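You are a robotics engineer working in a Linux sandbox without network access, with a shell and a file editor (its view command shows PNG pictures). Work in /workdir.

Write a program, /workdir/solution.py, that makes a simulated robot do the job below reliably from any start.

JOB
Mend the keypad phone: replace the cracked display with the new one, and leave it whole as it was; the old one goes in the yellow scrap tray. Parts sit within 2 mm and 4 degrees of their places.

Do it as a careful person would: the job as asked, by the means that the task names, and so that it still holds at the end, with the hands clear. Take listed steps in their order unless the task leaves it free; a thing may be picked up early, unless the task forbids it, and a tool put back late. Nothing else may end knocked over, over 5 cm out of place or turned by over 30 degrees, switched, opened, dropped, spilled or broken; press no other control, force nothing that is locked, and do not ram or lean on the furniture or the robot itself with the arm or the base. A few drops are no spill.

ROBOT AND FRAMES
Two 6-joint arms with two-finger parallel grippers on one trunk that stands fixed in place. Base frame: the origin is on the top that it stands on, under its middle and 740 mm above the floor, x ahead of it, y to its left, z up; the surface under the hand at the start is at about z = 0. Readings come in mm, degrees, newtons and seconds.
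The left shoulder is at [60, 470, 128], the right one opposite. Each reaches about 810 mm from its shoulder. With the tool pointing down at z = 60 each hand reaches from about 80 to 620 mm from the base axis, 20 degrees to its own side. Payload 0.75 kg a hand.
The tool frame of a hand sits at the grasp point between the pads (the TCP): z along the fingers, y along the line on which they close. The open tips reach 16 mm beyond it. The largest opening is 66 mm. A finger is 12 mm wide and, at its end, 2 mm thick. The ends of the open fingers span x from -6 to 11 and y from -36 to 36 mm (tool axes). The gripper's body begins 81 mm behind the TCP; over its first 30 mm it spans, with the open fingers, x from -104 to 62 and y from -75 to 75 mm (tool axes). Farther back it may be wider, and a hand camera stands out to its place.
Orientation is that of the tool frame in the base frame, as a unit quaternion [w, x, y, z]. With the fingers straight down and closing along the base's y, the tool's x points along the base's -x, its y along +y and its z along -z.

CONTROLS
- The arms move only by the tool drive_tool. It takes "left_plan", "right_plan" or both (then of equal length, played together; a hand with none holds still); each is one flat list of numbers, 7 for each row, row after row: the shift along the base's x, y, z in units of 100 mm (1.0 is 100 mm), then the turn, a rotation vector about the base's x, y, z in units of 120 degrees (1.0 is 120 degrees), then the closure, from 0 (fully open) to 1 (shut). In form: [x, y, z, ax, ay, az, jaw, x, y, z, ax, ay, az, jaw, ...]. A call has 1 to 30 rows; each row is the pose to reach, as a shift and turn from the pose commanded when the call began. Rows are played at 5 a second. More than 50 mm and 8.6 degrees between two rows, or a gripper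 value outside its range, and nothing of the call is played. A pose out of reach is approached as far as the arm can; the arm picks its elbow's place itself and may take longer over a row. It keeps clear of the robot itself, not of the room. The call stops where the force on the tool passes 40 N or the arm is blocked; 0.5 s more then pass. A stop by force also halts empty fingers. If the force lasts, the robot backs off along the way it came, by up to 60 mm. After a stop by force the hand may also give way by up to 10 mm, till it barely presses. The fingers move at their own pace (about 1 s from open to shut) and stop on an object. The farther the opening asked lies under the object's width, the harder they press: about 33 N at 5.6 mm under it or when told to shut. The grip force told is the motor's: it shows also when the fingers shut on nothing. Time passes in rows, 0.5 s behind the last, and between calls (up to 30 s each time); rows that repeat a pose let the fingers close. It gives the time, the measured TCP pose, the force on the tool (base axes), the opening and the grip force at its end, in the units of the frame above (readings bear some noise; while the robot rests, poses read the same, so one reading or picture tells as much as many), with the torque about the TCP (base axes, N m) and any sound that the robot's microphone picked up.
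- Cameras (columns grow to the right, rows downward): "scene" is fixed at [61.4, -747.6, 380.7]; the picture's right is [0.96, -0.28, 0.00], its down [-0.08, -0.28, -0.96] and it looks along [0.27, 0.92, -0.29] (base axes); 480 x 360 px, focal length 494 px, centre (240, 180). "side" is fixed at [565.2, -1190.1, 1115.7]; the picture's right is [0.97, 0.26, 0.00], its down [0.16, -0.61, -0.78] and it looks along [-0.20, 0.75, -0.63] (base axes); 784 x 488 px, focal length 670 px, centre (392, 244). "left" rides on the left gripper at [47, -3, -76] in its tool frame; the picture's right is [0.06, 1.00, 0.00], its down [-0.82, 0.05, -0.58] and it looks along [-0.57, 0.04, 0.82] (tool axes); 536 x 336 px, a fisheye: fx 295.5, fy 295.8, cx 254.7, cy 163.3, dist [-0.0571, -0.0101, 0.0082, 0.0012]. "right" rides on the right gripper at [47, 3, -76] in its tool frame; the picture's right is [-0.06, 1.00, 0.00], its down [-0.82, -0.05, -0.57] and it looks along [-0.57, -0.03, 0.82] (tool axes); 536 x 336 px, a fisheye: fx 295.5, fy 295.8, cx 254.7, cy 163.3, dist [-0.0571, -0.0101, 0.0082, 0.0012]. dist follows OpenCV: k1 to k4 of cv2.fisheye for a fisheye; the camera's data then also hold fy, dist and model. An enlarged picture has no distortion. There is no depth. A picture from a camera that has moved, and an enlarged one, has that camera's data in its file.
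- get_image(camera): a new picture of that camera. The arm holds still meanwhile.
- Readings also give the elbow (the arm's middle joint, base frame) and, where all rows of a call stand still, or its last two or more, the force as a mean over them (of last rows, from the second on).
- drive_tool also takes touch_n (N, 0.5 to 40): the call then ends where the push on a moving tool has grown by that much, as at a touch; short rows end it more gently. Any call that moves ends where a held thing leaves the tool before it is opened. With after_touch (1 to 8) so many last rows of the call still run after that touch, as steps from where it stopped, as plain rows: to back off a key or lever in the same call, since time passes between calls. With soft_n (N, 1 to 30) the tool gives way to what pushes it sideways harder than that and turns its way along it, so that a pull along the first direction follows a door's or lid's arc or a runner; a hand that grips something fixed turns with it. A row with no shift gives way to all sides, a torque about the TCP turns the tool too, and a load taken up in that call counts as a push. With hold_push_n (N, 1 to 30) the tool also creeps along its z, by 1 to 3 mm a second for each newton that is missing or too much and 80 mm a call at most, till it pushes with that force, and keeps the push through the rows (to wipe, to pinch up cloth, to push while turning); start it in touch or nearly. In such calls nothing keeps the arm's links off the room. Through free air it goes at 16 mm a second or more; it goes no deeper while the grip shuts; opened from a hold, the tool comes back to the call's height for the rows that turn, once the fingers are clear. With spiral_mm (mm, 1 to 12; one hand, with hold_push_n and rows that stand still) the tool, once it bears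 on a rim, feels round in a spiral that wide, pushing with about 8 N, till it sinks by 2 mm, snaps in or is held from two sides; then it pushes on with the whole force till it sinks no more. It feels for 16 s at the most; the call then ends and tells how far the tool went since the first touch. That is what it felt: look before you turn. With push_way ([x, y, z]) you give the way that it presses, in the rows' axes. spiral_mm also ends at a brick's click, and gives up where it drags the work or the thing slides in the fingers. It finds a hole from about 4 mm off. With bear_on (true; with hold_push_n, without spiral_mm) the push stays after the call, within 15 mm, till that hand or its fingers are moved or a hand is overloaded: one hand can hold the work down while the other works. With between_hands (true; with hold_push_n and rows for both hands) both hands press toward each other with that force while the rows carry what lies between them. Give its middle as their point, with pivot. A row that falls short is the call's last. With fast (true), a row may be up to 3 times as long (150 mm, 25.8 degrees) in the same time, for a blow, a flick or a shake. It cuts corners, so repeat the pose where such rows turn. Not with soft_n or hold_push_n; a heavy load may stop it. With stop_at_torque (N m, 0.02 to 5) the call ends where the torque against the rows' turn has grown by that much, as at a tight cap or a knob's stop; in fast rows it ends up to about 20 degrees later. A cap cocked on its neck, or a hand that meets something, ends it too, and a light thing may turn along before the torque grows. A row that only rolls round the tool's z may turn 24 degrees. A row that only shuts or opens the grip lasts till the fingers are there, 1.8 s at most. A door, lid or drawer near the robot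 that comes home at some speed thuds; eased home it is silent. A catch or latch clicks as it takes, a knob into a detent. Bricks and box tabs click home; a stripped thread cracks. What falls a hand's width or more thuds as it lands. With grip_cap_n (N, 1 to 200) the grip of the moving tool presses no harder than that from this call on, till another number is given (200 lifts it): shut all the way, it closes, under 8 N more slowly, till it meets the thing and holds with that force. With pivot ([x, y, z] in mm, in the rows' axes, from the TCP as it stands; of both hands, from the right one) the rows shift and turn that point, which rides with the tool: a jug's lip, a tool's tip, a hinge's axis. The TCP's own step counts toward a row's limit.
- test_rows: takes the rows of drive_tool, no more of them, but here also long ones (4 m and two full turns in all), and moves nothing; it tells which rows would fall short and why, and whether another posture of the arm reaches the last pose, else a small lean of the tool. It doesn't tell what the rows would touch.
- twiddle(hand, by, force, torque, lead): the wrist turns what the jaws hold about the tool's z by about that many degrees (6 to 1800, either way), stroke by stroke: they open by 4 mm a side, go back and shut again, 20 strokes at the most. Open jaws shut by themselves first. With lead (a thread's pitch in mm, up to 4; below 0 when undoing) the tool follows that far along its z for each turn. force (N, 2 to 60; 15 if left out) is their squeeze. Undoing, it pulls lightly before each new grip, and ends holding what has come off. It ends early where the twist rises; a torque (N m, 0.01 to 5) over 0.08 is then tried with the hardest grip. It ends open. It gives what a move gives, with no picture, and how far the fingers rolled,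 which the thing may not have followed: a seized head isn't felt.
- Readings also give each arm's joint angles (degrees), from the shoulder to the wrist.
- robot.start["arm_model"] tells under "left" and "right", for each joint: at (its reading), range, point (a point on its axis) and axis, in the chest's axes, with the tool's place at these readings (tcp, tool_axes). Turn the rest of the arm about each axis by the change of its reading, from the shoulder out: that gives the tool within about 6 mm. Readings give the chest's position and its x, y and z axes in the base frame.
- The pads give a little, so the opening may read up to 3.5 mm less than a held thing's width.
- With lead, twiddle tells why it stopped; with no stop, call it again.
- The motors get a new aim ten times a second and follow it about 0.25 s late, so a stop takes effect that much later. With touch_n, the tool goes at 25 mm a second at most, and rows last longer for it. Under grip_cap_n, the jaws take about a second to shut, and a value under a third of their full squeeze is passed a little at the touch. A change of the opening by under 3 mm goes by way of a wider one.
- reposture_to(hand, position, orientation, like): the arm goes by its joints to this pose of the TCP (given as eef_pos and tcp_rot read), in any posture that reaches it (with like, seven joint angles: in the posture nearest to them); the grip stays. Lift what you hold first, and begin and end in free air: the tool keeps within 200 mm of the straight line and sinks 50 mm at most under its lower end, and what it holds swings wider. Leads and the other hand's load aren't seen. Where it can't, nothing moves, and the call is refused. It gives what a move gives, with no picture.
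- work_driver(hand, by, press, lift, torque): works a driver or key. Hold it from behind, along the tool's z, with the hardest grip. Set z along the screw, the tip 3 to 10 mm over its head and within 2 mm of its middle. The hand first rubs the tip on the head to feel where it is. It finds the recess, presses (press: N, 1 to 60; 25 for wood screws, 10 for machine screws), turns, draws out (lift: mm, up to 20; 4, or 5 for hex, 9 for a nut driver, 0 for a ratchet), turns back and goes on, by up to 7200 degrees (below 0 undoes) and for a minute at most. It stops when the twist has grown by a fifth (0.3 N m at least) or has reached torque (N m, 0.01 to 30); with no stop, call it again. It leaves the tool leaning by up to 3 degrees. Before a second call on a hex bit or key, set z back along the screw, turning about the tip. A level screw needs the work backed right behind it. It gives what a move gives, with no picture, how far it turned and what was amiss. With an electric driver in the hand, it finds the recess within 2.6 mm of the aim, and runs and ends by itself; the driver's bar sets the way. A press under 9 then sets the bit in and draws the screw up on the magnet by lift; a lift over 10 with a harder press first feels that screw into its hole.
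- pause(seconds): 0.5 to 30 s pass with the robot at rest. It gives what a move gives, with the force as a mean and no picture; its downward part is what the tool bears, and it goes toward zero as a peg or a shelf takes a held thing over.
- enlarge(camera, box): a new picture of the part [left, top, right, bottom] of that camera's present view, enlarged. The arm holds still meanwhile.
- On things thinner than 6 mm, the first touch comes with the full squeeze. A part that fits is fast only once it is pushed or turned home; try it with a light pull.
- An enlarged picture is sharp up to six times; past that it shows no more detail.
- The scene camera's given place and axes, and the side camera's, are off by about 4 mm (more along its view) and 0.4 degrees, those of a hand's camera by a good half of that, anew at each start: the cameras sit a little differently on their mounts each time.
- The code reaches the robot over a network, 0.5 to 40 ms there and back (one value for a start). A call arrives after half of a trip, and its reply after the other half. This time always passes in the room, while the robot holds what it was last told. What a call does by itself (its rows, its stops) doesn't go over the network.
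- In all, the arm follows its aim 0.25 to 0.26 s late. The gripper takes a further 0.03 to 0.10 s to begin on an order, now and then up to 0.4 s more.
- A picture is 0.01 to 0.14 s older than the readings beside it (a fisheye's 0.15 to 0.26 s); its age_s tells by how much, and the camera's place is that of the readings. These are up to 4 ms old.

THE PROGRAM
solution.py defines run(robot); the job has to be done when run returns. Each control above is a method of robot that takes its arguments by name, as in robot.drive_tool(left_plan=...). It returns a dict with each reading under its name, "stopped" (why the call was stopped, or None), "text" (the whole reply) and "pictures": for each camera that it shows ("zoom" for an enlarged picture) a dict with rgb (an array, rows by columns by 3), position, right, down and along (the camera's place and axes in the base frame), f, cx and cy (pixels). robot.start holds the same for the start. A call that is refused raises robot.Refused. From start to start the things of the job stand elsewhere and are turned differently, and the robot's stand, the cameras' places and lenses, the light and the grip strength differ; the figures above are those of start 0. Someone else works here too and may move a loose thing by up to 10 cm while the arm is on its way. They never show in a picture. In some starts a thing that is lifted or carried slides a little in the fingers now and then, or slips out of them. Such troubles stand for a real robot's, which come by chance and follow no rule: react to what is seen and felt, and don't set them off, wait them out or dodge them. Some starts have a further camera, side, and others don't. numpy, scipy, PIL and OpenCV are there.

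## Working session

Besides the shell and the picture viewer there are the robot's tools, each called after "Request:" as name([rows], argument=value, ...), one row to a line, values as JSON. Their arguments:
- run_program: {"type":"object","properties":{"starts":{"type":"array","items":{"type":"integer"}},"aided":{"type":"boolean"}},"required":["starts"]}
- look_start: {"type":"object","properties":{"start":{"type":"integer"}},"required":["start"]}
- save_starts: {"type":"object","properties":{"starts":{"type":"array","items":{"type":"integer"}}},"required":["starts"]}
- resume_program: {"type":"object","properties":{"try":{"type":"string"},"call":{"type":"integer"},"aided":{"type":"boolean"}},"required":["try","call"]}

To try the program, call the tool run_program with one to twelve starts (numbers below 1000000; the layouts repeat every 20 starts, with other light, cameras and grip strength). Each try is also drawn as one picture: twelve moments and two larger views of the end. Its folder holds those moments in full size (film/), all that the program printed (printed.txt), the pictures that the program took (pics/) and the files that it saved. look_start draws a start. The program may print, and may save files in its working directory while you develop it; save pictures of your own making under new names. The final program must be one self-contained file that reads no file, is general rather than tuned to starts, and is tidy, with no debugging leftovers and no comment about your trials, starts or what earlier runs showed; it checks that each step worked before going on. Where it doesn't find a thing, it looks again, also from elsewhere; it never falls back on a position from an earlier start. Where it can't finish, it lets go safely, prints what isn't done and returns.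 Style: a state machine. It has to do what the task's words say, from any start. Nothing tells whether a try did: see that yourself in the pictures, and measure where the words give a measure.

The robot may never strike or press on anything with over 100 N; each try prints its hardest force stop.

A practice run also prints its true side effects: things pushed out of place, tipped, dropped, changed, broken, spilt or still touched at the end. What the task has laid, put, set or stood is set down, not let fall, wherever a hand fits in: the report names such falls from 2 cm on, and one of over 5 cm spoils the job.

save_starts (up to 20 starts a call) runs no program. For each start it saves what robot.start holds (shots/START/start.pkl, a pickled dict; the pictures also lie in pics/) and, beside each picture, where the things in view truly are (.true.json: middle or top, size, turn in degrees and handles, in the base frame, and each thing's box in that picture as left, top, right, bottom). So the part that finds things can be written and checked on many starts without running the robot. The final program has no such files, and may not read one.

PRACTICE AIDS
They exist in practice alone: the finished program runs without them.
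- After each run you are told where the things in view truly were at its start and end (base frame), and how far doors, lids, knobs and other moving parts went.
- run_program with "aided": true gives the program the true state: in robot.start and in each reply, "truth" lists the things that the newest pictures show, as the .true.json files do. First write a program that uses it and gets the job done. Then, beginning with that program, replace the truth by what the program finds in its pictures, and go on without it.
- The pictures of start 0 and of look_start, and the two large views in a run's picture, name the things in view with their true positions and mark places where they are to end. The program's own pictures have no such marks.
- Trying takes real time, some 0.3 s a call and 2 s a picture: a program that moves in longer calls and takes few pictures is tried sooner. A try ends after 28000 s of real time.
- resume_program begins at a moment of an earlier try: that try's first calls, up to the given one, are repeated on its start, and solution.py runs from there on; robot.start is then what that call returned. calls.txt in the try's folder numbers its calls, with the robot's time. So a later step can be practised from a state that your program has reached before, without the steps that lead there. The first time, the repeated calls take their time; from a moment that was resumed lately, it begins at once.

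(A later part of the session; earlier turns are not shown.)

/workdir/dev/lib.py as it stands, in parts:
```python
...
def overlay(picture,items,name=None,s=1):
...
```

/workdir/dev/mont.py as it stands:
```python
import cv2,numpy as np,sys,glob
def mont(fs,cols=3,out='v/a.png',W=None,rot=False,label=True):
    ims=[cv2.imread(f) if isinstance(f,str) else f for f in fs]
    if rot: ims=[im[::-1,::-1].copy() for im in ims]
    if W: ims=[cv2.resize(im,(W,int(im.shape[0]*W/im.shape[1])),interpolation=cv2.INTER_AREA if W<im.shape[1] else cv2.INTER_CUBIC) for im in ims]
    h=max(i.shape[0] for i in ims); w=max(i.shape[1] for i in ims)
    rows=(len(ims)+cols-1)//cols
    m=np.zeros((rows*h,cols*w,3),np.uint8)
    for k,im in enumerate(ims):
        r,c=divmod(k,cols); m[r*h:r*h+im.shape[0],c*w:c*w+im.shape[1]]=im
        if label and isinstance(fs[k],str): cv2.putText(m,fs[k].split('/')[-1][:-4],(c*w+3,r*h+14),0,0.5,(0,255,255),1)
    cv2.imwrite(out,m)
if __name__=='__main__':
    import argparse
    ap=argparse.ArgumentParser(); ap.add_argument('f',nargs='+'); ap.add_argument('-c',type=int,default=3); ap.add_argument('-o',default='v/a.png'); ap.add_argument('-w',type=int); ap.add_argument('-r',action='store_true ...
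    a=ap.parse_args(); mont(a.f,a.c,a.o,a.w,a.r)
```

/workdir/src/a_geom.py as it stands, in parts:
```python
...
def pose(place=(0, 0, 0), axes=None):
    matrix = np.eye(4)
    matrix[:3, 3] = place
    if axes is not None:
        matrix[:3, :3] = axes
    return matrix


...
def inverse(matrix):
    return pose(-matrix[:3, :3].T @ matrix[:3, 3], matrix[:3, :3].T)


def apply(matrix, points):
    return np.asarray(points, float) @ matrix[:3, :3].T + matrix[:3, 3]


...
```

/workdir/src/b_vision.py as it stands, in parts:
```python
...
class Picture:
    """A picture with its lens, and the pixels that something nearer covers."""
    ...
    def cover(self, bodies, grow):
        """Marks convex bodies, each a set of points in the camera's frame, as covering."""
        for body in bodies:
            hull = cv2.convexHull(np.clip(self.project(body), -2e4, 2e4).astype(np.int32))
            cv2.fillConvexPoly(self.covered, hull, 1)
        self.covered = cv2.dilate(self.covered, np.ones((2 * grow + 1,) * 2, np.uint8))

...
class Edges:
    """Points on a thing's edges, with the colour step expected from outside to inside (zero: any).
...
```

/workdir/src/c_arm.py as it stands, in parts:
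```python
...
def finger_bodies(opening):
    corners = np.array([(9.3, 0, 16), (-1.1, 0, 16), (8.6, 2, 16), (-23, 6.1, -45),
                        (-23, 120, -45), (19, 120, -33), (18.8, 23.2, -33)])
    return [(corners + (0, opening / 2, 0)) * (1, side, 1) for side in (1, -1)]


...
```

```bash
cd /workdir && grep -v "^    go" runs/019_start0/printed.txt | cut -c1-170 | sed 's/ sp \[.*//' | head -230
```

```text
MAKE_ROOM battery cover t=0 err [0. 0. 0. 0. 0. 0.]
FIND_JIG battery cover t=4 err [0. 0. 0. 0. 0. 0.]
      #1 jig* n219 s0.82 at [265.67 -15.97   4.3    0.14  -1.05  -0.89]
      #1 jig* n144 s0.54 at [265.4  -30.43   3.5   -1.92  -5.29 179.04]
      #1 jig* n189 s0.71 at [265.39 -15.68   8.32  -0.92   4.24 178.82]
      #1 jig* n224 s0.84 at [265.67 -15.81   4.26   0.33  -1.1   -0.91]
      #1 jig* n162 s0.61 at [265.44 -27.28   3.31   3.13  -0.52  -0.86]
      #2 jig n149 s0.66 at [-2.39 -0.97 -2.76 -0.38 -1.07 -0.34]
      #2 jig* n215 s0.95 at [-2.41 -5.83 -2.87 -0.15 -1.06 -0.36]
      #3 jig n217 s0.96 at [ 0.26 -0.17  0.4  -0.04 -0.04  0.02]
FIND_GOAL battery cover t=22 err [ 1.99 -0.39 -1.63  0.21  1.1   0.  ]
      #4 jig n211 s0.91 at [0.32 3.5  3.1  0.55 0.03 0.22]
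FIND_PART battery cover t=26 err [ 2.02 -1.9  -5.97 -0.34  1.07 -0.23]
      #5 jig n211 s0.95 at [ 0.17 -2.77 -4.07 -0.66 -0.02 -0.28]
      #5 battery c n176 s0.97 at [-0.08 -0.07 21.97 -0.   -0.05  0.03]
      T: new display [-30, 190, 14] y0 t0; battery cover [0, 0, 29] y0 t0; scrap tray [105, 215, 12] y0 t0
PICK battery cover t=30 err [ 1.74 -0.14 -1.5   0.32  1.08  0.05]
      #6 jig n97 s0.94 at [ 0.69 -0.37 -0.4  -0.16  0.04  0.04]
      #6 battery c n145 s1.00 at [-0.11 -0.08 22.1   0.07  0.02 -0.  ]
      >> 42.0 ['heard: pop']
      #7 battery c n126 s1.00 at [-0.2  -0.59 40.76 -0.09  0.19  0.12]
      #7 jig n52 s1.00 at [-0.19 -0.21  0.21  0.05  0.02  0.04]
      T: new display [-30, 190, 14] y0 t0; battery cover [0, 0, 48] y0 t0; scrap tray [105, 215, 12] y0 t0
LAY battery cover t=42 err [ 1.18  0.34 -1.32  0.43  1.02 -0.02]
      #8 battery c n126 s1.00 at [82.9  19.4  31.66  0.42  0.09 -0.09]
      #8 jig n49 s0.92 at [ 1.41  3.52  0.85  1.43 -1.16 -0.19]
CHECK battery cover t=56 err [ 0.69 -1.65 -4.16 -0.98  2.21  0.15]
      #9 jig n112 s0.78 at [-0.73  0.03  0.48 -0.02 -0.68 -0.09]
      #9 battery c n177 s0.98 at [80.77 17.59 -4.07 -1.02  1.56  0.42]
      T: new display [-30, 190, 14] y0 t0; circuit board [0, 0, 29] y0 t0; block battery [0, -20, 31] y0 t0; battery frame [0, -18, 30] y0 t0; battery cover [83, 19, 7] y
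FIND_GOAL board with frame and battery t=62 err [ 2.22 -1.61 -5.61 -0.94  2.88  0.25]
      #10 jig n249 s0.93 at [-5.48 -1.6   3.4  -0.12  0.86  0.47]
FIND_PART board with frame and battery t=66 err [ 5.67 -0.55 -8.67 -0.84  2.02 -0.22]
      #11 jig n252 s0.99 at [ 2.39 -2.47 -6.68 -1.14  0.88 -0.25]
      #11 board wit n283 s0.94 at [ 0.05 -0.27 25.49 -0.28 -0.18 -0.  ]
      T: new display [-30, 190, 14] y0 t0; circuit board [0, 0, 29] y0 t0; block battery [0, -20, 31] y0 t0; battery frame [0, -18, 30] y0 t0; battery cover [83, 19, 7] y
PICK board with frame and battery t=71 err [ 1.86  0.3  -1.45  0.28  1.12  0.04]
      #12 jig n120 s0.93 at [ 0.69 -0.15 -0.1  -0.09  0.02  0.06]
      #12 board wit n185 s0.92 at [-0.04 -0.02 25.93 -0.29 -0.19  0.04]
      >> 86.5 ['heard: pop']
      #13 board wit n161 s0.81 at [-0.38  0.24 39.53 -0.05 -0.11 -0.02]
      #13 jig n72 s0.92 at [-0.1   0.01 -0.25 -0.05 -0.02 -0.  ]
      T: new display [-30, 190, 14] y0 t0; circuit board [0, 0, 43] y0 t0; block battery [0, -19, 45] y0 t0; battery frame [0, -17, 43] y0 t0; battery cover [83, 19, 7] y
LAY board with frame and battery t=86 err [ 1.26  0.32 -1.14  0.42  1.12 -0.01]
      #14 board wit n157 s0.79 at [-85.32  21.62  29.67  -0.39  -0.12   0.02]
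      #14 jig n34 s0.92 at [-1.19 -1.52  1.17 -0.14  0.1  -0.13]
CHECK board with frame and battery t=101 err [ 1.26  0.32 -1.14  0.42  1.12 -0.01]
      #15 jig n142 s0.97 at [-1.24 -1.93  0.7   0.04 -0.04 -0.1 ]
      #15 board wit n286 s0.95 at [-84.34  22.87  -0.95  -0.75   0.29   0.02]
      T: new display [-30, 190, 14] y0 t0; circuit board [-84, 23, 3] y0 t0; block battery [-84, 3, 5] y0 t0; battery frame [-84, 5, 3] y0 t0; battery cover [83, 19, 7] y
FIND_GOAL cracked display t=107 err [ 2.52  2.14 -1.81  0.38  1.16  0.08]
      #16 scrap tra* n145 s0.98 at [  97.72  225.78   -9.36   -0.7     2.62 -179.37]
      #16 scrap tra* n145 s0.98 at [ 97.7  225.86  -9.26   1.7    0.44   0.62]
      #16 scrap tra* n145 s0.98 at [  97.72  225.77   -9.37   -0.7     2.62 -179.37]
      #16 scrap tra* n144 s0.97 at [  97.74  225.7    -9.46   -0.7     2.58 -179.38]
      #16 scrap tra* n145 s0.98 at [ 97.72 225.78  -9.36   1.67   0.46   0.59]
      #17 scrap tra n115 s0.88 at [104.55 222.07  -0.49   0.09  -1.19 179.81]
FIND_PART cracked display t=125 err [ 2.52  2.14 -1.81  0.38  1.16  0.08]
      #18 jig n229 s0.98 at [ 0.6   2.31 -0.62  0.06  0.02  0.06]
      #18 cracked d n141 s0.88 at [ 0.03 25.82 22.    0.43 -0.48 -0.03]
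      T: new display [-30, 190, 14] y0 t0; circuit board [-84, 23, 3] y0 t0; block battery [-84, 3, 5] y0 t0; battery frame [-84, 5, 3] y0 t0; battery cover [83, 19, 7] y
PICK cracked display t=134 err [ 1.87 -0.07 -1.22  0.32  1.14  0.02]
      #19 jig n175 s0.92 at [-0.01 -0.17 -0.07 -0.01  0.01 -0.1 ]
      #19 cracked d n143 s0.89 at [ 0.02 25.85 22.15  0.29 -0.5   0.01]
      #20 cracked d n139 s1.00 at [ 0.17 25.93 35.53  0.25 -0.45  0.04]
      #20 jig n154 s0.93 at [-0.04 -0.22 -0.    0.01  0.01 -0.01]
      T: new display [-30, 190, 14] y0 t0; circuit board [-84, 23, 3] y0 t0; block battery [-84, 3, 5] y0 t0; battery frame [-84, 5, 3] y0 t0; battery cover [83, 19, 7] y
LAY cracked display t=144 err [ 1.86  0.32 -1.15  0.32  1.12  0.13]
      #21 cracked d n132 s0.95 at [105.22 220.48  38.77  -0.48  -0.36  -0.55]
CHECK cracked display t=158 err [ 1.86  0.32 -1.15  0.32  1.12  0.13]
      #22 cracked d n161 s1.00 at [103.31 224.09   2.66   1.04  -0.42   0.05]
      T: new display [-30, 190, 14] y0 t0; battery cover [83, 19, 7] y0 t0; cracked display [107, 220, 6] y0 t0; scrap tray [105, 215, 12] y0 t0
FIND_GOAL new display t=162 err [ 1.86  0.32 -1.15  0.32  1.12  0.13]
FIND_PART new display t=162 err [ 1.86  0.32 -1.15  0.32  1.12  0.13]
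      #23 new displ* n126 s0.78 at [-36.9  199.12  10.44  -7.65  -3.86   3.36]
      #23 new displ* n129 s0.80 at [ 99.41 229.09  -3.77   3.66   0.46   1.05]
      #23 new displ* n100 s0.62 at [-77.52 104.83  29.33  -3.65   0.09   2.  ]
      #23 new displ* n125 s0.78 at [-36.69 200.01  11.41  -7.38  -4.15   3.41]
      #23 new displ* n90 s0.56 at [ 100.44  229.27   -7.94    2.82   18.9  -175.92]
      #24 new displ n24 s0.15 at [ 98.69 227.62  -5.79   0.26   0.06   1.4 ]
      #24 new displ* n39 s0.24 at [ 83.15 214.43   2.42   0.35  -0.53  -2.  ]
      #25 new displ* n130 s0.81 at [ 81.21 196.56   0.55   3.53   0.11  -1.57]
      #25 new displ* n100 s0.62 at [ 81.2  196.25   0.22   0.16  -5.01 178.46]
      #25 new displ* n98 s0.61 at [78.82 85.59 21.48  7.44 -6.97 89.46]
      #25 new displ* n79 s0.49 at [ 78.05 196.79   0.65   3.42  -6.6    9.11]
      #25 new displ* n95 s0.59 at [ 76.46 215.43  29.3   -4.54  -5.87 -90.76]
      #26 new displ n100 s0.62 at [ 83.41 193.65   4.14  -2.81   1.5   -2.47]
      #26 new displ* n130 s0.81 at [ 83.59 192.42   2.68   1.74  -0.4   -1.83]
      T: new display [-30, 190, 14] y0 t0; circuit board [-84, 23, 3] y0 t0; battery frame [-84, 5, 3] y0 t0; battery cover [83, 19, 7] y0 t0; cracked display [87, 189, 6
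PICK new display t=188 err [ 1.86  0.32 -1.15  0.32  1.12  0.13]
      #27 new displ n128 s0.80 at [ 83.55 191.84   3.09   1.48  -0.36  -1.94]
      #27 new displ* n128 s0.80 at [ 83.55 191.84   3.09   1.47  -0.35  -1.94]
      #28 new displ n103 s0.74 at [ 80.71 191.47  18.56   1.59  -0.06  -2.17]
      T: new display [-30, 190, 14] y0 t0; battery cover [83, 19, 7] y0 t0; cracked display [84, 189, 21] y-2 t0; scrap tray [102, 215, 12] y-1 t0
FIT_IN new display t=218 err [ 1.86  0.32 -1.15  0.32  1.12  0.13]
      #29 new displ n93 s0.67 at [-2.58 25.93 29.73 -0.78  0.05 -0.14]
      #29 new displ* n92 s0.67 at [-2.58 25.93 29.72 -0.83 -0.01 -0.14]
      #29 jig n144 s0.89 at [-0.04  0.13  0.03 -0.02 -0.   -0.  ]
      #30 new displ n101 s0.73 at [-0.72 23.81 23.93 -0.17  0.12  0.25]
      #30 jig n138 s0.93 at [-0.02  0.12 -0.15 -0.    0.   -0.  ]
      #31 new displ n105 s0.76 at [-0.44 25.54 31.26 -0.43 -0.07  0.13]
      #31 jig n140 s0.86 at [ 0.27  0.33  0.53 -0.26 -0.08 -0.05]
      #32 new displ n98 s0.71 at [-0.44 24.93 23.16 -0.42 -0.05  0.15]
      #32 jig n147 s0.93 at [-0.19  0.26 -0.22  0.05  0.07 -0.04]
      #33 new displ n107 s0.78 at [-0.78 25.93 30.57 -0.53  0.05  0.21]
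      #33 jig n138 s0.85 at [-0.03 -0.07  0.03 -0.05  0.01  0.04]
      #34 new displ n96 s0.70 at [-0.23 25.56 22.28 -0.22 -0.25  0.1 ]
      #34 new displ* n96 s0.70 at [-0.22 25.56 22.28 -0.2  -0.27  0.11]
      #34 jig n143 s0.90 at [ 0.01  0.07 -0.13  0.   -0.05 -0.07]
CHECK new display t=244 err [ 1.86 -0.74 -1.15  0.6   1.16  0.26]
      #35 jig n230 s0.98 at [ 0.33 -0.17  0.01  0.3   0.02  0.21]
      #35 new displ n129 s0.80 at [-0.25 25.86 21.92  1.21 -0.34  0.08]
      T: new display [-30, 190, 14] y0 t0; circuit board [-84, 23, 3] y0 t0; block battery [-84, 3, 5] y0 t0; battery frame [-84, 5, 3] y0 t0; battery cover [83, 19, 7] y
FIND_GOAL board with frame and battery t=248 err [ 1.61 -0.16 -1.28  0.3   1.14  0.04]
FIND_PART board with frame and battery t=248 err [ 1.61 -0.16 -1.28  0.3   1.14  0.04]
      #36 jig n147 s0.97 at [-0.9  -2.63  0.61 -0.05 -0.02 -0.07]
      #36 board wit n289 s0.96 at [-84.33  22.79  -1.05  -0.76   0.41   0.03]
      T: new display [-30, 190, 14] y0 t0; circuit board [-84, 23, 3] y0 t0; block battery [-84, 3, 5] y0 t0; battery frame [-84, 5, 3] y0 t0; battery cover [83, 19, 7] y
PICK board with frame and battery t=252 err [ 2.52  2.27 -1.82  0.35  1.16  0.11]
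      #37 jig n38 s0.90 at [ 0.02 -0.07 -0.09  0.07  0.06 -0.  ]
      #37 board wit n166 s0.81 at [-83.94  22.72  -1.12  -0.56   0.36  -0.07]
      #38 board wit n150 s0.76 at [-83.45  23.14  11.01  -0.41   0.94   0.6 ]
      #38 jig n29 s0.83 at [-0.24 -0.13 -0.12 -0.05  0.02  0.21]
      T: new display [-30, 190, 14] y0 t0; circuit board [-84, 24, 15] y1 t0; block battery [-84, 4, 17] y1 t0; battery frame [-84, 6, 15] y1 t0; battery cover [83, 19, 7
FIT_IN board with frame and battery t=265 err [ 2.52  2.27 -1.82  0.35  1.16  0.11]
      #39 board wit n153 s0.78 at [-2.1   0.12 32.95  0.59  0.32  0.26]
      #39 jig n93 s0.87 at [ 1.36  2.01 -0.61  0.01  0.11  0.12]
      #40 board wit n145 s0.75 at [-2.41 -2.09 29.16  0.04 -0.39 -0.38]
      #40 jig n99 s0.93 at [-0.07 -0.15  0.12  0.    0.01 -0.05]
      #41 board wit n148 s0.76 at [-1.11 -0.52 34.74  0.16 -0.14 -0.29]
      #41 jig n94 s0.94 at [-0.03  0.13 -0.03  0.01 -0.01  0.03]
      >> 277.2 ['heard: snap']
      #42 board wit n149 s0.78 at [ 0.   -0.07 26.19  0.03 -0.17 -0.15]
      #42 jig n102 s0.94 at [-0.09 -0.15 -0.19 -0.   -0.06 -0.04]
PUSH board with frame and battery t=277 err [ 1.23  0.48 -1.12  0.33  1.11  0.05]
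CHECK board with frame and battery t=290 err [ 1.23  0.48 -1.12  0.33  1.11  0.05]
      #43 jig n230 s0.97 at [-0.37  0.58  0.02  0.05 -0.06  0.01]
      #43 board wit n276 s0.92 at [ 0.1  -0.47 25.52 -0.2  -0.19  0.04]
      T: new display [-30, 190, 14] y0 t0; circuit board [0, 0, 29] y0 t0; block battery [0, -20, 31] y0 t0; battery frame [0, -18, 30] y0 t0; battery cover [83, 19, 7] y
FIND_GOAL battery cover t=296 err [ 1.68 -0.04 -1.16  0.28  1.17  0.04]
FIND_PART battery cover t=296 err [ 1.68 -0.04 -1.16  0.28  1.17  0.04]
      #44 jig n111 s0.76 at [ 1.05  3.12  1.14  0.97  0.47 -0.08]
      #44 battery c n177 s0.98 at [81.22 17.82 -1.33 -0.75 -0.3   0.26]
      T: new display [-30, 190, 14] y0 t0; circuit board [0, 0, 29] y0 t0; block battery [0, -20, 31] y0 t0; battery frame [0, -18, 30] y0 t0; battery cover [83, 19, 7] y
PICK battery cover t=299 err [-0.07 -1.79 -2.47 -0.69  0.72  0.12]
      #45 jig n59 s0.97 at [ 0.86  3.45  1.39 -0.48 -0.83  0.01]
      #45 battery c n144 s1.00 at [80.23 14.41 -4.11 -0.35  0.42  0.26]
      #46 battery c n128 s1.00 at [78.93 15.45 11.78 -0.2   0.62  0.4 ]
      #46 jig n42 s0.95 at [ 0.1   0.09 -0.04 -0.02  0.09  0.04]
      T: new display [-30, 190, 14] y0 t0; circuit board [0, 0, 29] y0 t0; block battery [0, -20, 31] y0 t0; battery frame [0, -18, 30] y0 t0; battery cover [81, 19, 23] 
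FIT_IN battery cover t=312 err [-0.66 -5.69 -4.78 -0.18  1.46  0.07]
      #47 battery c n128 s1.00 at [-0.72  0.47 39.12 -0.16 -0.11 -0.12]
      #47 jig n69 s0.95 at [-2.29 -5.15 -3.25 -0.12  0.34 -0.12]
      #48 battery c n127 s1.00 at [-0.29 -1.12 24.01 -3.18 -0.08  0.18]
      #48 jig n65 s1.00 at [-0.15 -1.61 -0.6  -0.46 -0.12  0.15]
      #49 battery c n128 s1.00 at [-1.65 -0.01 39.49 -0.03  0.31  0.15]
      #49 jig n67 s1.00 at [ 0.16 -0.07  0.35 -0.05  0.02  0.07]
      #50 battery c n128 s1.00 at [-0.77 -1.4  25.96  2.42 -0.09  0.04]
      #50 jig n70 s0.95 at [-0.01  0.19 -0.15  0.01  0.19 -0.02]
      #51 battery c n128 s1.00 at [-0.64 -0.92 38.73  0.44  0.13  0.13]
      #51 jig n67 s1.00 at [ 0.33  0.04  0.06  0.01 -0.15  0.03]
      #52 battery c n128 s1.00 at [-1.03 -1.32 25.58  2.66 -0.15 -0.12]
      #52 jig n71 s0.96 at [-0.41 -0.09 -0.32 -0.    0.16 -0.07]
      #53 battery c n128 s1.00 at [-1.98 -0.33 39.24  0.12  0.21 -0.18]
      #53 jig n65 s1.00 at [-0.01 -0.08  0.28  0.03 -0.07  0.02]
      #54 battery c n128 s1.00 at [-0.9  -1.81 26.18  2.48 -0.1  -0.15]
      #54 jig n72 s0.99 at [-0.    0.18 -0.    0.    0.13 -0.04]
      #55 battery c n127 s0.99 at [-1.47 -0.65 39.39  0.59  0.27 -0.12]
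      #55 jig n62 s1.00 at [ 0.12 -0.2  -0.3  -0.02 -0.1   0.05]
      #56 battery c n127 s1.00 at [-0.89 -1.62 26.19  2.55 -0.13 -0.26]
      #56 jig n69 s0.99 at [-0.17  0.32  0.    0.05  0.17 -0.07]
      #57 battery c n127 s1.00 at [-1.38 -1.03 39.05  0.46  0.35 -0.25]
      #57 jig n60 s1.00 at [ 0.08 -0.29 -0.04  0.02 -0.12  0.06]
      #58 battery c n127 s1.00 at [-1.08 -1.32 26.12  2.61 -0.04 -0.12]
      #58 jig n68 s0.99 at [-0.23  0.11  0.05 -0.01  0.08 -0.05]
      #59 battery c n127 s1.00 at [-1.94 -1.09 39.51  0.63  0.53 -0.38]
      #59 jig n30 s1.00 at [-0.01 -0.02  0.02 -0.01 -0.    0.03]
      #60 battery c n124 s0.98 at [-1.38 -2.46 28.37 -0.08 -0.12 -0.79]
      #60 jig n58 s1.00 at [-0.1   0.13 -0.18  0.01 -0.18 -0.02]
      #61 battery c n127 s1.00 at [-1.63 -1.22 40.   -0.02  0.26 -0.4 ]
      #61 jig n30 s1.00 at [ 0.08 -0.26  0.32 -0.06 -0.03  0.01]
      #62 battery c n126 s0.98 at [-1.25 -3.4  28.62 -0.05  0.02 -0.48]
      #62 jig n56 s1.00 at [-0.18 -0.23  0.12  0.01 -0.1  -0.02]
Setback: the battery cover did not go into its seat
RECOVER battery cover t=362 err [ 2.13  0.53 -0.81  0.33  1.19  0.11]
      >> 365.4 ["stopped in row 9 (left hand): the force on the tool changed by as much as was asked; the commanded pose now lies on the row's line, as far along as the t
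FIND_GOAL battery cover t=373 err [ 2.13  0.53 -0.81  0.33  1.19  0.11]
FIND_PART battery cover t=373 err [ 2.13  0.53 -0.81  0.33  1.19  0.11]
      #63 jig n186 s0.95 at [ 0.24  0.83  0.5  -0.03  0.06  0.06]
      #63 battery c n179 s0.99 at [ 0.27 -0.12 25.31  2.47  2.65 -0.47]
      T: new display [-30, 190, 14] y0 t0; battery cover [1, 0, 32] y-1 t4; scrap tray [102, 215, 12] y-1 t0
PICK battery cover t=378 err [ 1.81 -0.34 -1.29  0.36  1.12  0.05]
      #64 jig n107 s0.95 at [ 0.37 -0.27 -0.43 -0.1   0.06  0.13]
      #64 battery c n146 s1.00 at [ 0.2  -0.15 25.5   2.62  2.77 -0.49]
      #65 battery c n125 s1.00 at [-0.09  0.1  39.69  1.52  1.86  0.02]
      #65 jig n68 s1.00 at [ 0.24 -0.41  0.15 -0.01 -0.05  0.03]
      T: new display [-30, 190, 14] y0 t0; battery cover [0, 0, 47] y0 t2; scrap tray [102, 215, 12] y-1 t0
FIT_IN battery cover t=398 err [ 1.19  0.25 -1.01  0.47  1.11 -0.12]
      #66 battery c n125 s1.00 at [-0.93  0.14 38.18  0.42 -0.02  0.04]
      #66 jig n69 s1.00 at [-0.12  0.03  0.07  0.03 -0.02 -0.06]
      #67 battery c n126 s1.00 at [-0.47 -0.69 25.68  2.83 -0.53 -0.32]
      #67 jig n70 s0.95 at [-0.11 -0.01  0.12  0.02  0.08 -0.08]
      #68 battery c n127 s1.00 at [-2.24 -0.25 39.7   0.18  0.06 -0.29]
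      #68 jig n50 s1.00 at [ 0.12  0.18 -0.08 -0.12  0.01  0.  ]
      #69 battery c n126 s1.00 at [-1.42 -2.   28.18  0.06 -0.29 -0.35]
      #69 jig n63 s1.00 at [-0.13 -0.24 -0.15  0.16  0.07  0.  ]
      #70 battery c n126 s1.00 at [-2.01  0.54 37.84  0.21  0.04 -0.23]
      #70 jig n66 s1.00 at [ 0.14 -0.13  0.28 -0.03 -0.09  0.04]
      #71 battery c n127 s1.00 at [-1.01 -1.3  25.76  2.51 -0.38 -0.14]
      #71 jig n68 s0.96 at [-0.22  0.17 -0.25  0.03  0.1  -0.04]
      #72 battery c n127 s1.00 at [-1.11  0.24 39.02  0.39  0.04 -0.1 ]
      #72 jig n64 s1.00 at [ 0.27 -0.01 -0.01 -0.   -0.09  0.03]
      #73 battery c n128 s1.00 at [-0.78 -1.33 25.72  2.87  0.07 -0.57]
      #73 jig n71 s0.97 at [-0.36 -0.24 -0.07  0.02  0.02 -0.07]
      #74 battery c n127 s0.99 at [-1.37  0.33 39.06  0.87  0.4  -0.44]
      #74 jig n31 s1.00 at [ 0.35  0.2  -0.09  0.02  0.01  0.06]
      #75 battery c n127 s1.00 at [-1.16 -1.26 25.96  2.58 -0.03 -0.33]
      #75 jig n68 s1.00 at [-0.31  0.37 -0.17  0.01  0.07 -0.02]
      #76 battery c n126 s1.00 at [-2.35 -0.24 40.13  0.46  0.08 -0.48]
      #76 jig n30 s1.00 at [ 0.18 -0.07  0.13 -0.01 -0.01 -0.01]
      #77 battery c n124 s0.98 at [-1.39 -3.12 28.59 -0.1  -0.11 -0.69]
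      #77 jig n58 s1.00 at [ 0.23 -0.21  0.09 -0.   -0.14 -0.01]
      #78 battery c n126 s1.00 at [-1.45 -0.11 39.04  0.36  0.07 -0.79]
      #78 jig n29 s1.00 at [ 0.09 -0.11  0.15 -0.02 -0.01  0.  ]
      #79 battery c n89 s0.70 at [-1.45 -2.72 27.65  0.15  0.34 -1.24]
      #79 jig n60 s1.00 at [-0.19 -0.07  0.14  0.02  0.11 -0.  ]
      #80 battery c n125 s0.98 at [-1.21  1.73 36.42  2.9   0.17  0.14]
      #80 jig n43 s1.00 at [ 0.22 -0.07 -0.14  0.06 -0.17  0.04]
      #81 battery c n126 s0.99 at [-1.63 -2.32 28.63 -0.15 -0.1  -0.54]
      #81 jig n56 s1.00 at [-0.48  0.06  0.03 -0.   -0.02 -0.05]
```

View /workdir/runs/019_start0/film.png

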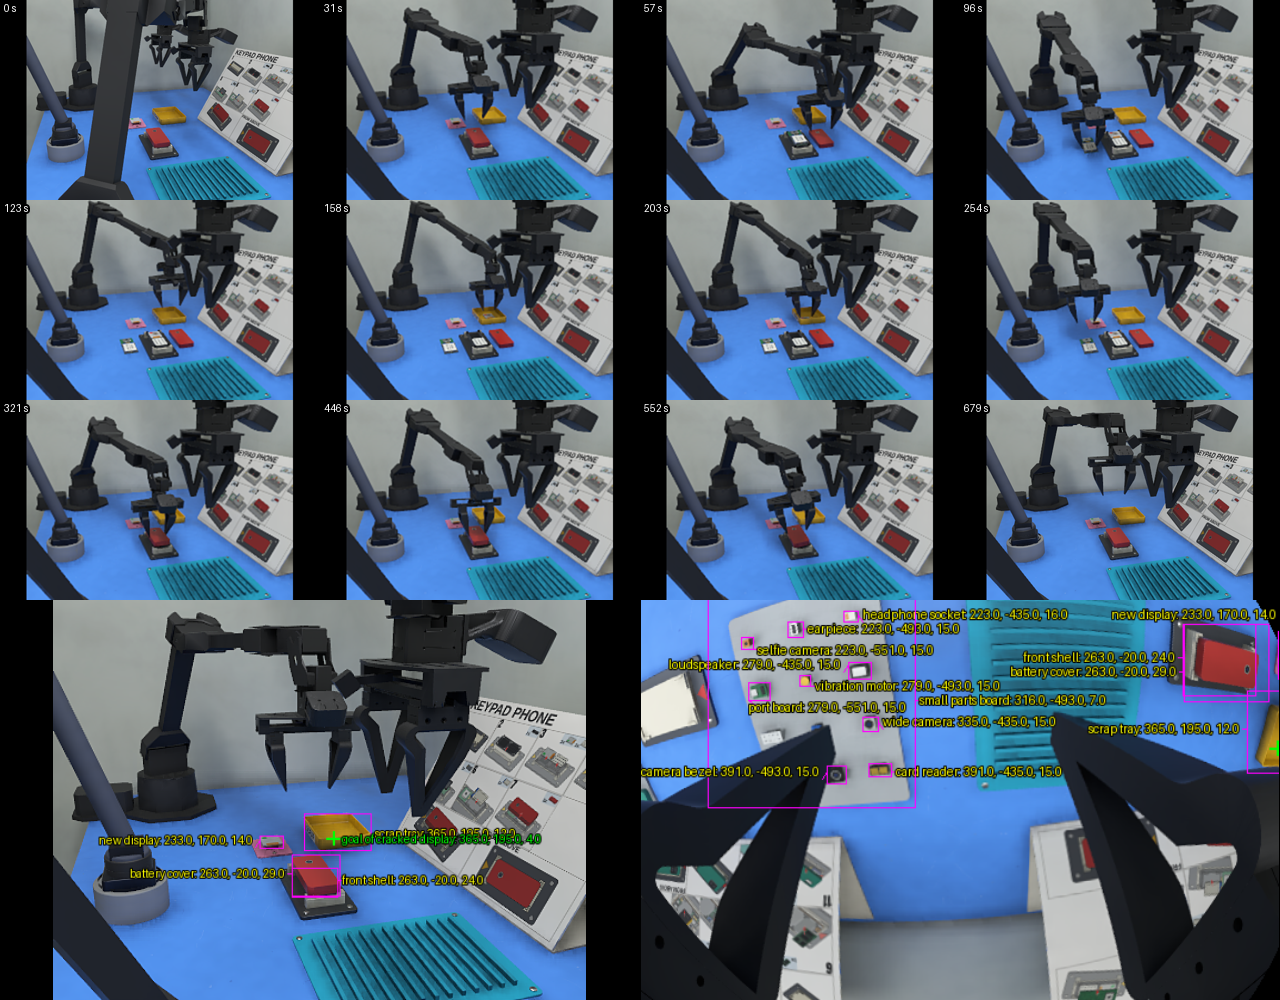

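```bash
cd /workdir && awk '/^FIT_IN/,/^(CHECK|RECOVER)/' runs/019_start0/printed.txt | cut -c1-150 | sed 's/ sp \[.*//' | grep -v " jig " | head -70
cat >> dev/lib.py <<'EOF'
def load(run):
    L=pickle.load(open('/workdir/runs/%s/log.pkl'%run,'rb'))
    for e in L:
        if e['pic']['rgb'].ndim<3: e['pic']['rgb']=cv2.imdecode(e['pic']['rgb'],1)
    return L
def pic_of(e):
    p=Picture(e['pic']); p.cover([apply(inverse(e['mount']),b) for b in finger_bodies(e['w'])],3); return p
def show(e,fits=None,s=1,label=''):
    F=e['fits'] if fits is None else [e['fits'][k] for k in fits]
    im=overlay(pic_of(e),[(Edges(**f['edges']),f['seen']) for f in F],s=s)
    cv2.putText(im,label,(4,16),0,.55,(0,255,255),1); return im
def sheet(run,idx,cols=3,W=None,fits=None,s=1):
    L=load(run); mont([show(L[i],fits,s,'#%d'%i) for i in idx],cols,W=W)
EOF
python - <<'EOF'
exec(open('/workdir/dev/lib.py').read())
sheet('019_start0',[4,9,16,23,26,42],3,W=600)
EOF
```

```text
FIT_IN new display t=218 err [ 1.86  0.32 -1.15  0.32  1.12  0.13]
    go 220.5 [ 80.54 188.64  37.12] miss [ 0.79  0.07  1.73 -0.13 -0.   -0.06] F [ 0.3 -0.6 -2.3] w 34.4
    go 224.8 [-0.06 23.16 37.12] miss [-0.5  -0.6  -2.59 -0.07 -0.33 -0.27] F [-1.8  4.4  0.1] w 34.4
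    go 226.3 [-0.06 23.16 31.12] miss [-1.3  -0.5  -1.79  0.27  0.15  0.05] F [-0.6  1.5 -0.3] w 34.4
      #29 new displ n93 s0.67 at [-2.58 25.93 29.73 -0.78  0.05 -0.14]
      #29 new displ* n92 s0.67 at [-2.58 25.93 29.72 -0.83 -0.01 -0.14]
    go 229.3 [-0.02 22.7  18.67] miss [ 0.44 -1.97  5.3  -0.46 -0.21  0.23] F [-2.5  4.8  3.6] w 34.4
      #30 new displ n101 s0.73 at [-0.72 23.81 23.93 -0.17  0.12  0.25]
    go 231.0 [-0.01 22.74 30.68] miss [ 0.7  -0.41  0.22 -0.04 -0.2   0.31] F [ 1.8 -2.9 -1.5] w 34.4
      #31 new displ n105 s0.76 at [-0.44 25.54 31.26 -0.43 -0.07  0.13]
    go 233.6 [-0.   22.72 18.59] miss [ 0.47 -1.11  4.3  -0.36 -0.08  0.17] F [-0.4 -0.5  6. ] w 34.4
      #32 new displ n98 s0.71 at [-0.44 24.93 23.16 -0.42 -0.05  0.15]
    go 235.5 [-0.01 22.77 30.66] miss [ 0.41 -0.05 -0.26 -0.19 -0.    0.38] F [ 0.5 -0.9 -1.3] w 34.4
      #33 new displ n107 s0.78 at [-0.78 25.93 30.57 -0.53  0.05  0.21]
    go 238.1 [-0.01 22.7  18.57] miss [ 0.66 -0.34  3.55 -0.56 -0.12  0.17] F [ 0.2 -0.3  4.5] w 34.4
      #34 new displ n96 s0.70 at [-0.23 25.56 22.28 -0.22 -0.25  0.1 ]
      #34 new displ* n96 s0.70 at [-0.22 25.56 22.28 -0.2  -0.27  0.11]
    go 243.6 [ 0.47 22.15 47.31] miss [ 0.8  -1.3   2.3  -0.4  -0.24  0.41] F [ 0.8  1.7 -1.5] w 44.2
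CHECK new display t=244 err [ 1.86 -0.74 -1.15  0.6   1.16  0.26]
FIT_IN board with frame and battery t=265 err [ 2.52  2.27 -1.82  0.35  1.16  0.11]
    go 267.6 [-83.39  10.28  37.38] miss [ 1.28  0.18 -1.54 -0.05 -0.13  0.1 ] F [ 0.3 -1.9 -1.6] w 39.9
    go 270.5 [ -0.09 -12.86  35.38] miss [-1.09 -0.05 -2.31  0.36  0.33  0.37] F [-1.9  5.9 -1.3] w 39.9
      #39 board wit n153 s0.78 at [-2.1   0.12 32.95  0.59  0.32  0.26]
    go 272.8 [ -0.11 -12.95  23.19] miss [-1.43 -1.89  5.67 -0.41 -0.16 -0.28] F [ 0.7 -3.8  0.6] w 39.9
      #40 board wit n145 s0.75 at [-2.41 -2.09 29.16  0.04 -0.39 -0.38]
    go 274.6 [ -0.11 -13.05  34.92] miss [ 0.05 -0.55 -0.41  0.   -0.05 -0.15] F [-0.2  0.2 -2. ] w 39.9
      #41 board wit n148 s0.76 at [-1.11 -0.52 34.74  0.16 -0.14 -0.29]
      >> 277.2 ['heard: snap']
    go 277.2 [ -0.11 -13.11  22.8 ] miss [ 1.03  0.25  2.94 -0.06 -0.19 -0.17] F [ 0.3 -0.1  9.4] w 39.9
      #42 board wit n149 s0.78 at [ 0.   -0.07 26.19  0.03 -0.17 -0.15]
PUSH board with frame and battery t=277 err [ 1.23  0.48 -1.12  0.33  1.11  0.05]
    go 278.9 [ -0.04 -13.02  19.99] miss [ 1.04  0.39  5.92 -0.48 -0.22  0.01] F [ 1.1 -0.3 11.2] w 39.9
    go 280.8 [ -0.04 -13.02  15.99] miss [ 1.04  0.29  9.82 -0.65 -0.38  0.17] F [-0.9  4.3 15. ] w 39.9
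    go 283.1 [ -0.04 -13.02  10.99] miss [ 0.74 -0.21 14.22 -0.81 -0.38  0.09] F [-1.   6.6 16.1] w 39.9
    go 285.6 [ -0.04 -13.02   5.99] miss [ 0.84 -0.81 17.22 -1.05 -0.45  0.09] F [-2.2  7.2 16.3] w 39.9
    go 290.4 [  0.81 -13.68  48.35] miss [ 0.3  -0.1  -2.5   0.41  0.08  0.16] F [ 1.2 -2.1 -1.8] w 49.9
CHECK board with frame and battery t=290 err [ 1.23  0.48 -1.12  0.33  1.11  0.05]
FIT_IN battery cover t=312 err [-0.66 -5.69 -4.78 -0.18  1.46  0.07]
    go 313.8 [78.86 15.88 46.75] miss [0.84 0.64 0.28 0.09 0.03 0.08] F [-0.8  0.7 -1.2] w 46.9
    go 316.8 [-0.02  0.57 45.75] miss [ 0.3   0.67 -1.01 -0.1  -0.25 -0.05] F [ 2.2 -4.2 -0.8] w 46.9
      #47 battery c n128 s1.00 at [-0.72  0.47 39.12 -0.16 -0.11 -0.12]
    go 320.6 [-0.03  0.57 24.84] miss [ 0.83 -0.24  4.97 -0.46 -0.18  0.06] F [0.5 0.7 4. ] w 46.9
      #48 battery c n127 s1.00 at [-0.29 -1.12 24.01 -3.18 -0.08  0.18]
    go 322.9 [-0.02  0.71 45.66] miss [-0.51  0.2  -0.35 -0.19  0.32  0.18] F [-1.5  4.9 -0.6] w 46.9
      #49 battery c n128 s1.00 at [-1.65 -0.01 39.49 -0.03  0.31  0.15]
    go 326.3 [-0.03  0.72 24.72] miss [ 0.4  -1.59  6.72 -0.34  0.02  0.  ] F [-0.6  0.9  9.7] w 46.9
      #50 battery c n128 s1.00 at [-0.77 -1.4  25.96  2.42 -0.09  0.04]
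    go 328.6 [-0.04  0.51 45.5 ] miss [ 0.31 -0.92 -1.33  0.17  0.02  0.19] F [ 2.  -5.5 -0.9] w 46.9
      #51 battery c n128 s1.00 at [-0.64 -0.92 38.73  0.44  0.13  0.13]
    go 332.0 [-0.04  0.5  24.56] miss [ 0.02 -1.5   6.54 -0.27 -0.03 -0.19] F [ 0.8 -1.9  9.6] w 46.9
      #52 battery c n128 s1.00 at [-1.03 -1.32 25.58  2.66 -0.15 -0.12]
    go 334.4 [-0.05  0.29 45.37] miss [-0.85  0.08 -1.15  0.27 -0.04 -0.1 ] F [ 1.9 -5.3 -0.8] w 46.9
      #53 battery c n128 s1.00 at [-1.98 -0.33 39.24  0.12  0.21 -0.18]
    go 337.7 [-0.06  0.37 24.35] miss [ 0.25 -1.94  6.92 -0.39 -0.05 -0.15] F [ 0.2 -2.1  9.6] w 46.9
      #54 battery c n128 s1.00 at [-0.9  -1.81 26.18  2.48 -0.1  -0.15]
    go 340.1 [-0.06  0.13 45.25] miss [-0.11 -0.5  -0.44  0.46  0.17 -0.1 ] F [ 1.5 -4.9 -0.9] w 46.9
      #55 battery c n127 s0.99 at [-1.47 -0.65 39.39  0.59  0.27 -0.12]
    go 343.4 [-0.07  0.15 24.28] miss [ 0.09 -1.86  7.23 -0.31  0.06 -0.23] F [-1.2 -0.1 10.9] w 46.9
      #56 battery c n127 s1.00 at [-0.89 -1.62 26.19  2.55 -0.13 -0.26]
    go 345.8 [-0.07 -0.09 45.14] miss [-0.25 -0.81 -0.94  0.36  0.31 -0.17] F [ 1.8 -5.9 -1.2] w 46.9
      #57 battery c n127 s1.00 at [-1.38 -1.03 39.05  0.46  0.35 -0.25]
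    go 349.1 [-0.07 -0.08 24.16] miss [-0.19 -1.42  6.98 -0.49  0.05 -0.12] F [-0.4  0.2  9.4] w 46.9
      #58 battery c n127 s1.00 at [-1.08 -1.32 26.12  2.61 -0.04 -0.12]
    go 351.5 [-0.09 -0.35 45.02] miss [-0.78 -1.05 -0.5   0.5   0.28 -0.26] F [ 2.3 -5.1 -1.5] w 46.9
      #59 battery c n127 s1.00 at [-1.94 -1.09 39.51  0.63  0.53 -0.38]
    go 354.8 [-0.06 -0.41 23.92] miss [-0.49 -2.12  9.3  -0.7   0.01 -0.67] F [-2.7  2.9  8.5] w 46.9
      #60 battery c n124 s0.98 at [-1.38 -2.46 28.37 -0.08 -0.12 -0.79]
    go 357.0 [-0.09 -0.4  44.95] miss [-0.55 -1.01 -0.36 -0.13  0.13 -0.39] F [ 1.1 -2.2 -1.1] w 46.9
      #61 battery c n127 s1.00 at [-1.63 -1.22 40.   -0.02  0.26 -0.4 ]
    go 360.3 [-0.08 -0.45 23.89] miss [ 0.04 -2.87  9.59 -0.65  0.07 -0.44] F [-1.8  1.7 12.8] w 46.9
```

View /workdir/v/a.png

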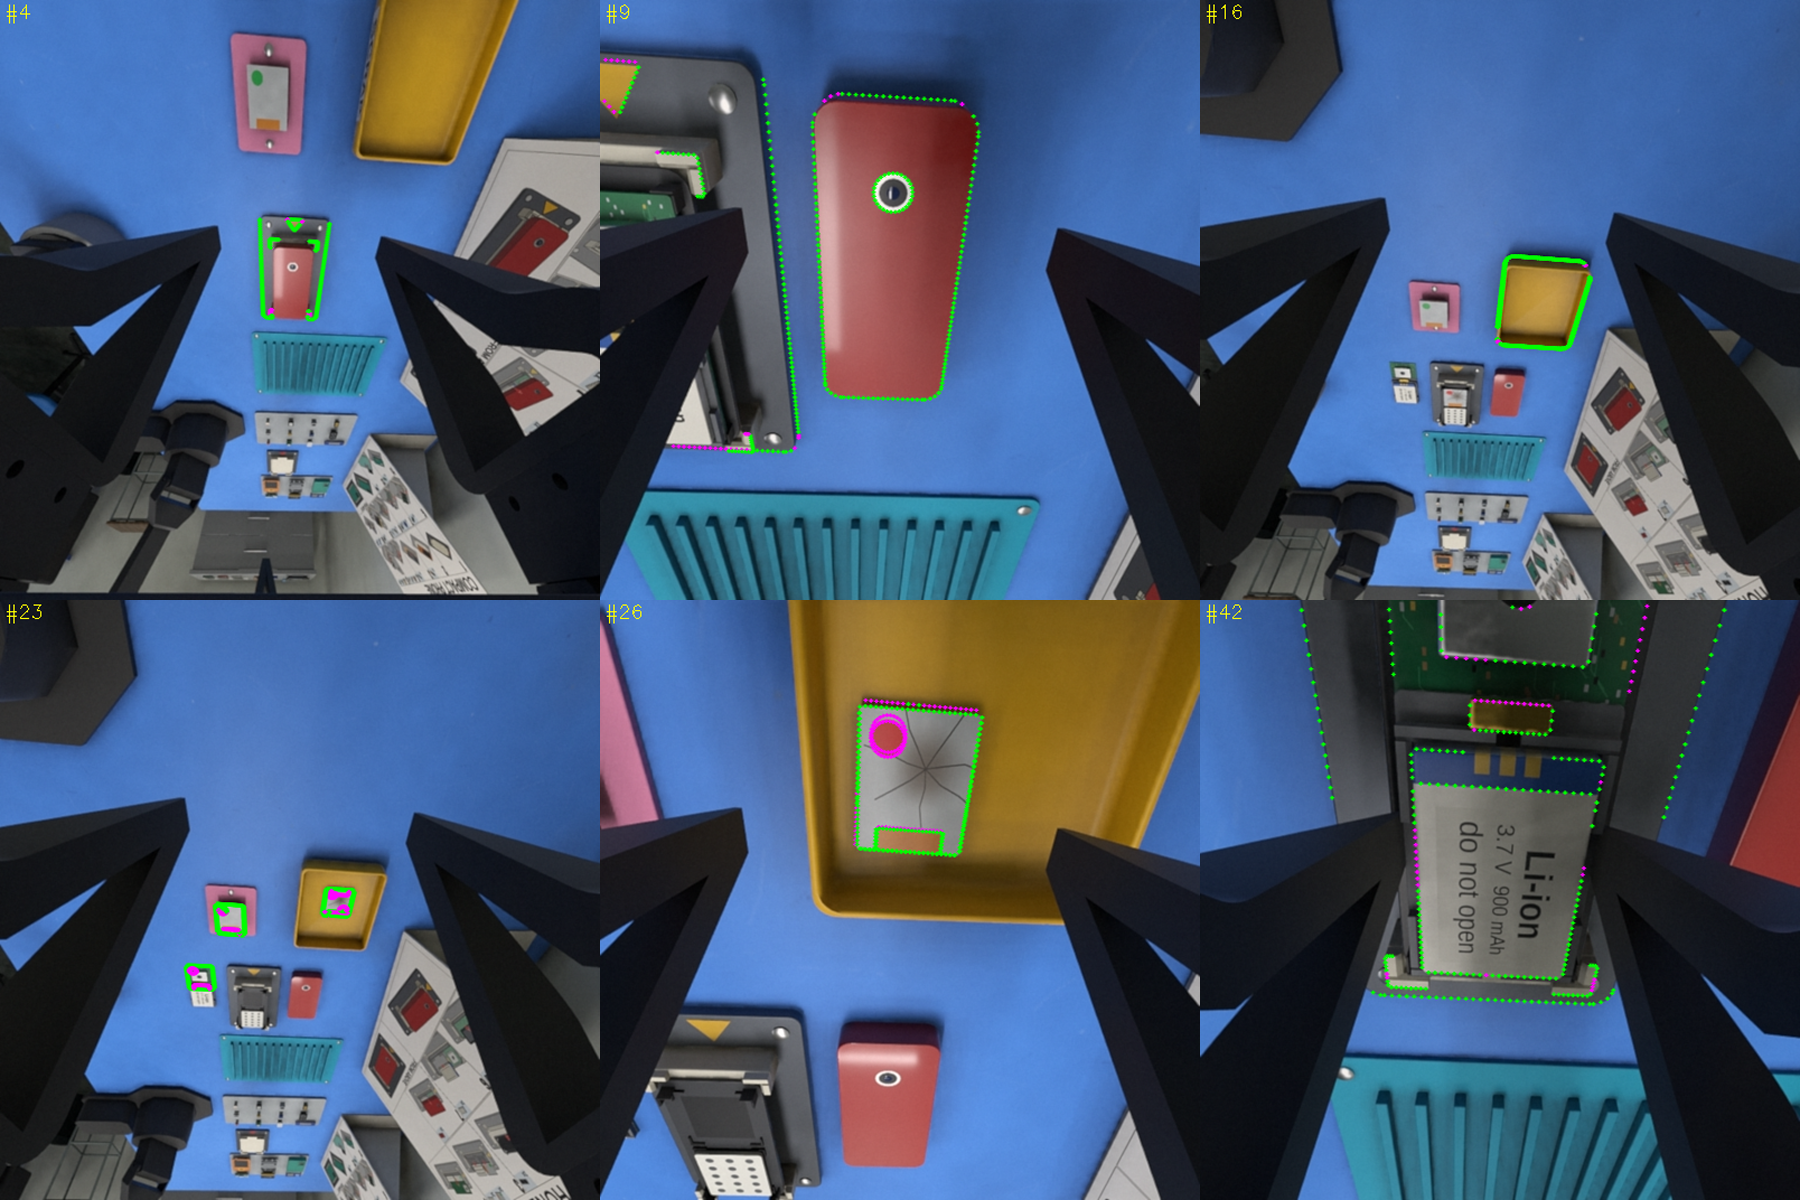

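```bash
cd /workdir && python - <<'EOF'
exec(open('/workdir/dev/lib.py').read())
import json
for s in range(0,20,2):
    st=pickle.load(open('shots/%d/start.pkl'%s,'rb'))
    w,x,y,z=st['left_tcp_rot']; read=pose(st['left_eef_pos'],Rotation.from_quat((x,y,z,w)).as_matrix())
    m=inverse(read)@Picture(st['pictures']['left']).camera
    print(s,m[:3,3],m[:3,2].round(4).tolist(),m[:3,0].round(4).tolist(),st['left_eef_pos'],st['pictures']['left']['position'])
EOF
head -12 runs/019_start0/calls.txt | cut -c1-200; ls runs/019_start0/pics | head; cat runs/019_start0/pics/000_left.json; cat runs/019_start0/pics/0*_zoom.json | head -c 900; grep -n "go " runs/019_start0/printed.txt | head -3
```

```text
0 [ 47.81  -2.32 -76.07] [-0.5744, 0.0354, 0.8178] [0.0593, 0.9982, -0.0015] [345.4, 235.2, 215.4] [298.8 232.3 292.2]
2 [ 47.67  -3.23 -76.38] [-0.5746, 0.0358, 0.8177] [0.0615, 0.9981, -0.0005] [288.4, 304.4, 327.8] [241.8 300.4 404.8]
4 [ 46.26  -3.26 -76.4 ] [-0.5744, 0.0335, 0.8179] [0.0585, 0.9983, 0.0002] [316.0, 274.5, 275.1] [270.8 270.5 352.1]
6 [ 46.87  -3.08 -76.01] [-0.5734, 0.0367, 0.8185] [0.0615, 0.9981, -0.0016] [389.4, 236.7, 214.7] [343.9 232.8 291.5]
8 [ 47.17  -1.87 -76.19] [-0.5749, 0.034, 0.8175] [0.0595, 0.9982, 0.0003] [294.3, 197.2, 309.4] [248.2 194.2 386.2]
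10 [ 47.61  -3.07 -76.29] [-0.573, 0.0357, 0.8187] [0.06, 0.9982, -0.0015] [348.9, 229.3, 215.4] [302.5 225.5 292.4]
12 [ 46.71  -3.16 -76.6 ] [-0.5734, 0.0342, 0.8186] [0.0601, 0.9982, 0.0004] [311.9, 167.9, 287.8] [266.1 163.7 364.9]
14 [ 46.77  -3.32 -76.32] [-0.5759, 0.033, 0.8168] [0.0587, 0.9983, 0.001] [352.3, 224.6, 214.6] [306.9 220.3 291.7]
16 [ 47.28  -2.68 -76.49] [-0.5739, 0.034, 0.8182] [0.0592, 0.9982, -0.0] [388.8, 319.1, 215.2] [342.9 315.8 292.5]
18 [ 46.67  -2.37 -76.29] [-0.5736, 0.0368, 0.8183] [0.061, 0.9981, -0.0021] [368.2, 324.3, 285.1] [322.9 321.5 362.2]
1 3.6 s drive_tool
2 4.7 s drive_tool
3 10.7 s drive_tool
4 10.7 s enlarge
5 12.6 s drive_tool
6 12.6 s enlarge
7 18.7 s drive_tool
8 18.7 s enlarge
9 21.7 s drive_tool
10 21.7 s enlarge
11 22.8 s drive_tool
12 25.7 s drive_tool
000_left.json
000_left.png
000_right.json
000_right.png
000_scene.json
000_scene.png
000_side.json
000_side.png
005_zoom.json
005_zoom.png
{"position": [298.8, 232.3, 292.2], "right": [-0.0552, 0.9984, 0.0124], "down": [0.8257, 0.0387, 0.5628], "along": [0.5614, 0.0414, -0.8266], "f": 295.5, "cx": 254.7, "cy": 163.3, "fy": 295.8, "dist": [-0.0571, -0.0101, 0.0082, 0.0012], "model": "fisheye", "age_s": 0.218}{"position": [278.0, 243.8, 313.3], "right": [0.9983, 0.0534, -0.0249], "down": [0.058, -0.8155, 0.5759], "along": [0.0104, -0.5764, -0.8171], "f": 376.0, "cx": 267.1, "cy": 224.6, "age_s": 0.203}{"position": [278.4, 242.6, 314.4], "right": [0.998, 0.0632, 0.0024], "down": [0.0502, -0.8153, 0.5769], "along": [0.0384, -0.5757, -0.8168], "f": 291.4, "cx": 267.1, "cy": 258.0, "age_s": 0.188}{"position": [263.9, 87.8, 181.3], "right": [0.9991, 0.0427, 0.0027], "down": [0.0333, -0.816, 0.5772], "along": [0.0268, -0.5765, -0.8166], "f": 401.7, "cx": 267.0, "cy": 297.9, "age_s":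 0.2}{"position": [259.5, 83.9, 183.4], "right": [0.9992, 0.0341, 0.0179], "down": [0.0175, -0.8153, 0.5787], "along": [0.0344, -0.5779, -0.8153], "f": 401.7, "cx": 267.0, "cy": 297.9, "age_s": 0.214}{"position": [261.5, 157.4, 287.2], "right": [0.9989, 0.0397, 0.0246], "down": [0.0182, -0.816, 0.5777], "along": [0.043, 3:    go 10.7 [280. 200. 220.] miss [-1.    0.2   1.4  -0.24  1.38 -0.32] F [-1.1  1.  -1.3] w 66.0
4:    go 12.6 [280. 200. 220.] miss [ 1.9  -0.8   2.3  -0.08 -0.08  0.32] F [ 1.1 -0.5 -0.7] w 66.0
10:    go 18.7 [ 0. 62. 90.] miss [-0.08 -2.28 -4.76 -0.16 -0.16 -0.06] F [-0.5  4.7 -0.9] w 66.0
```

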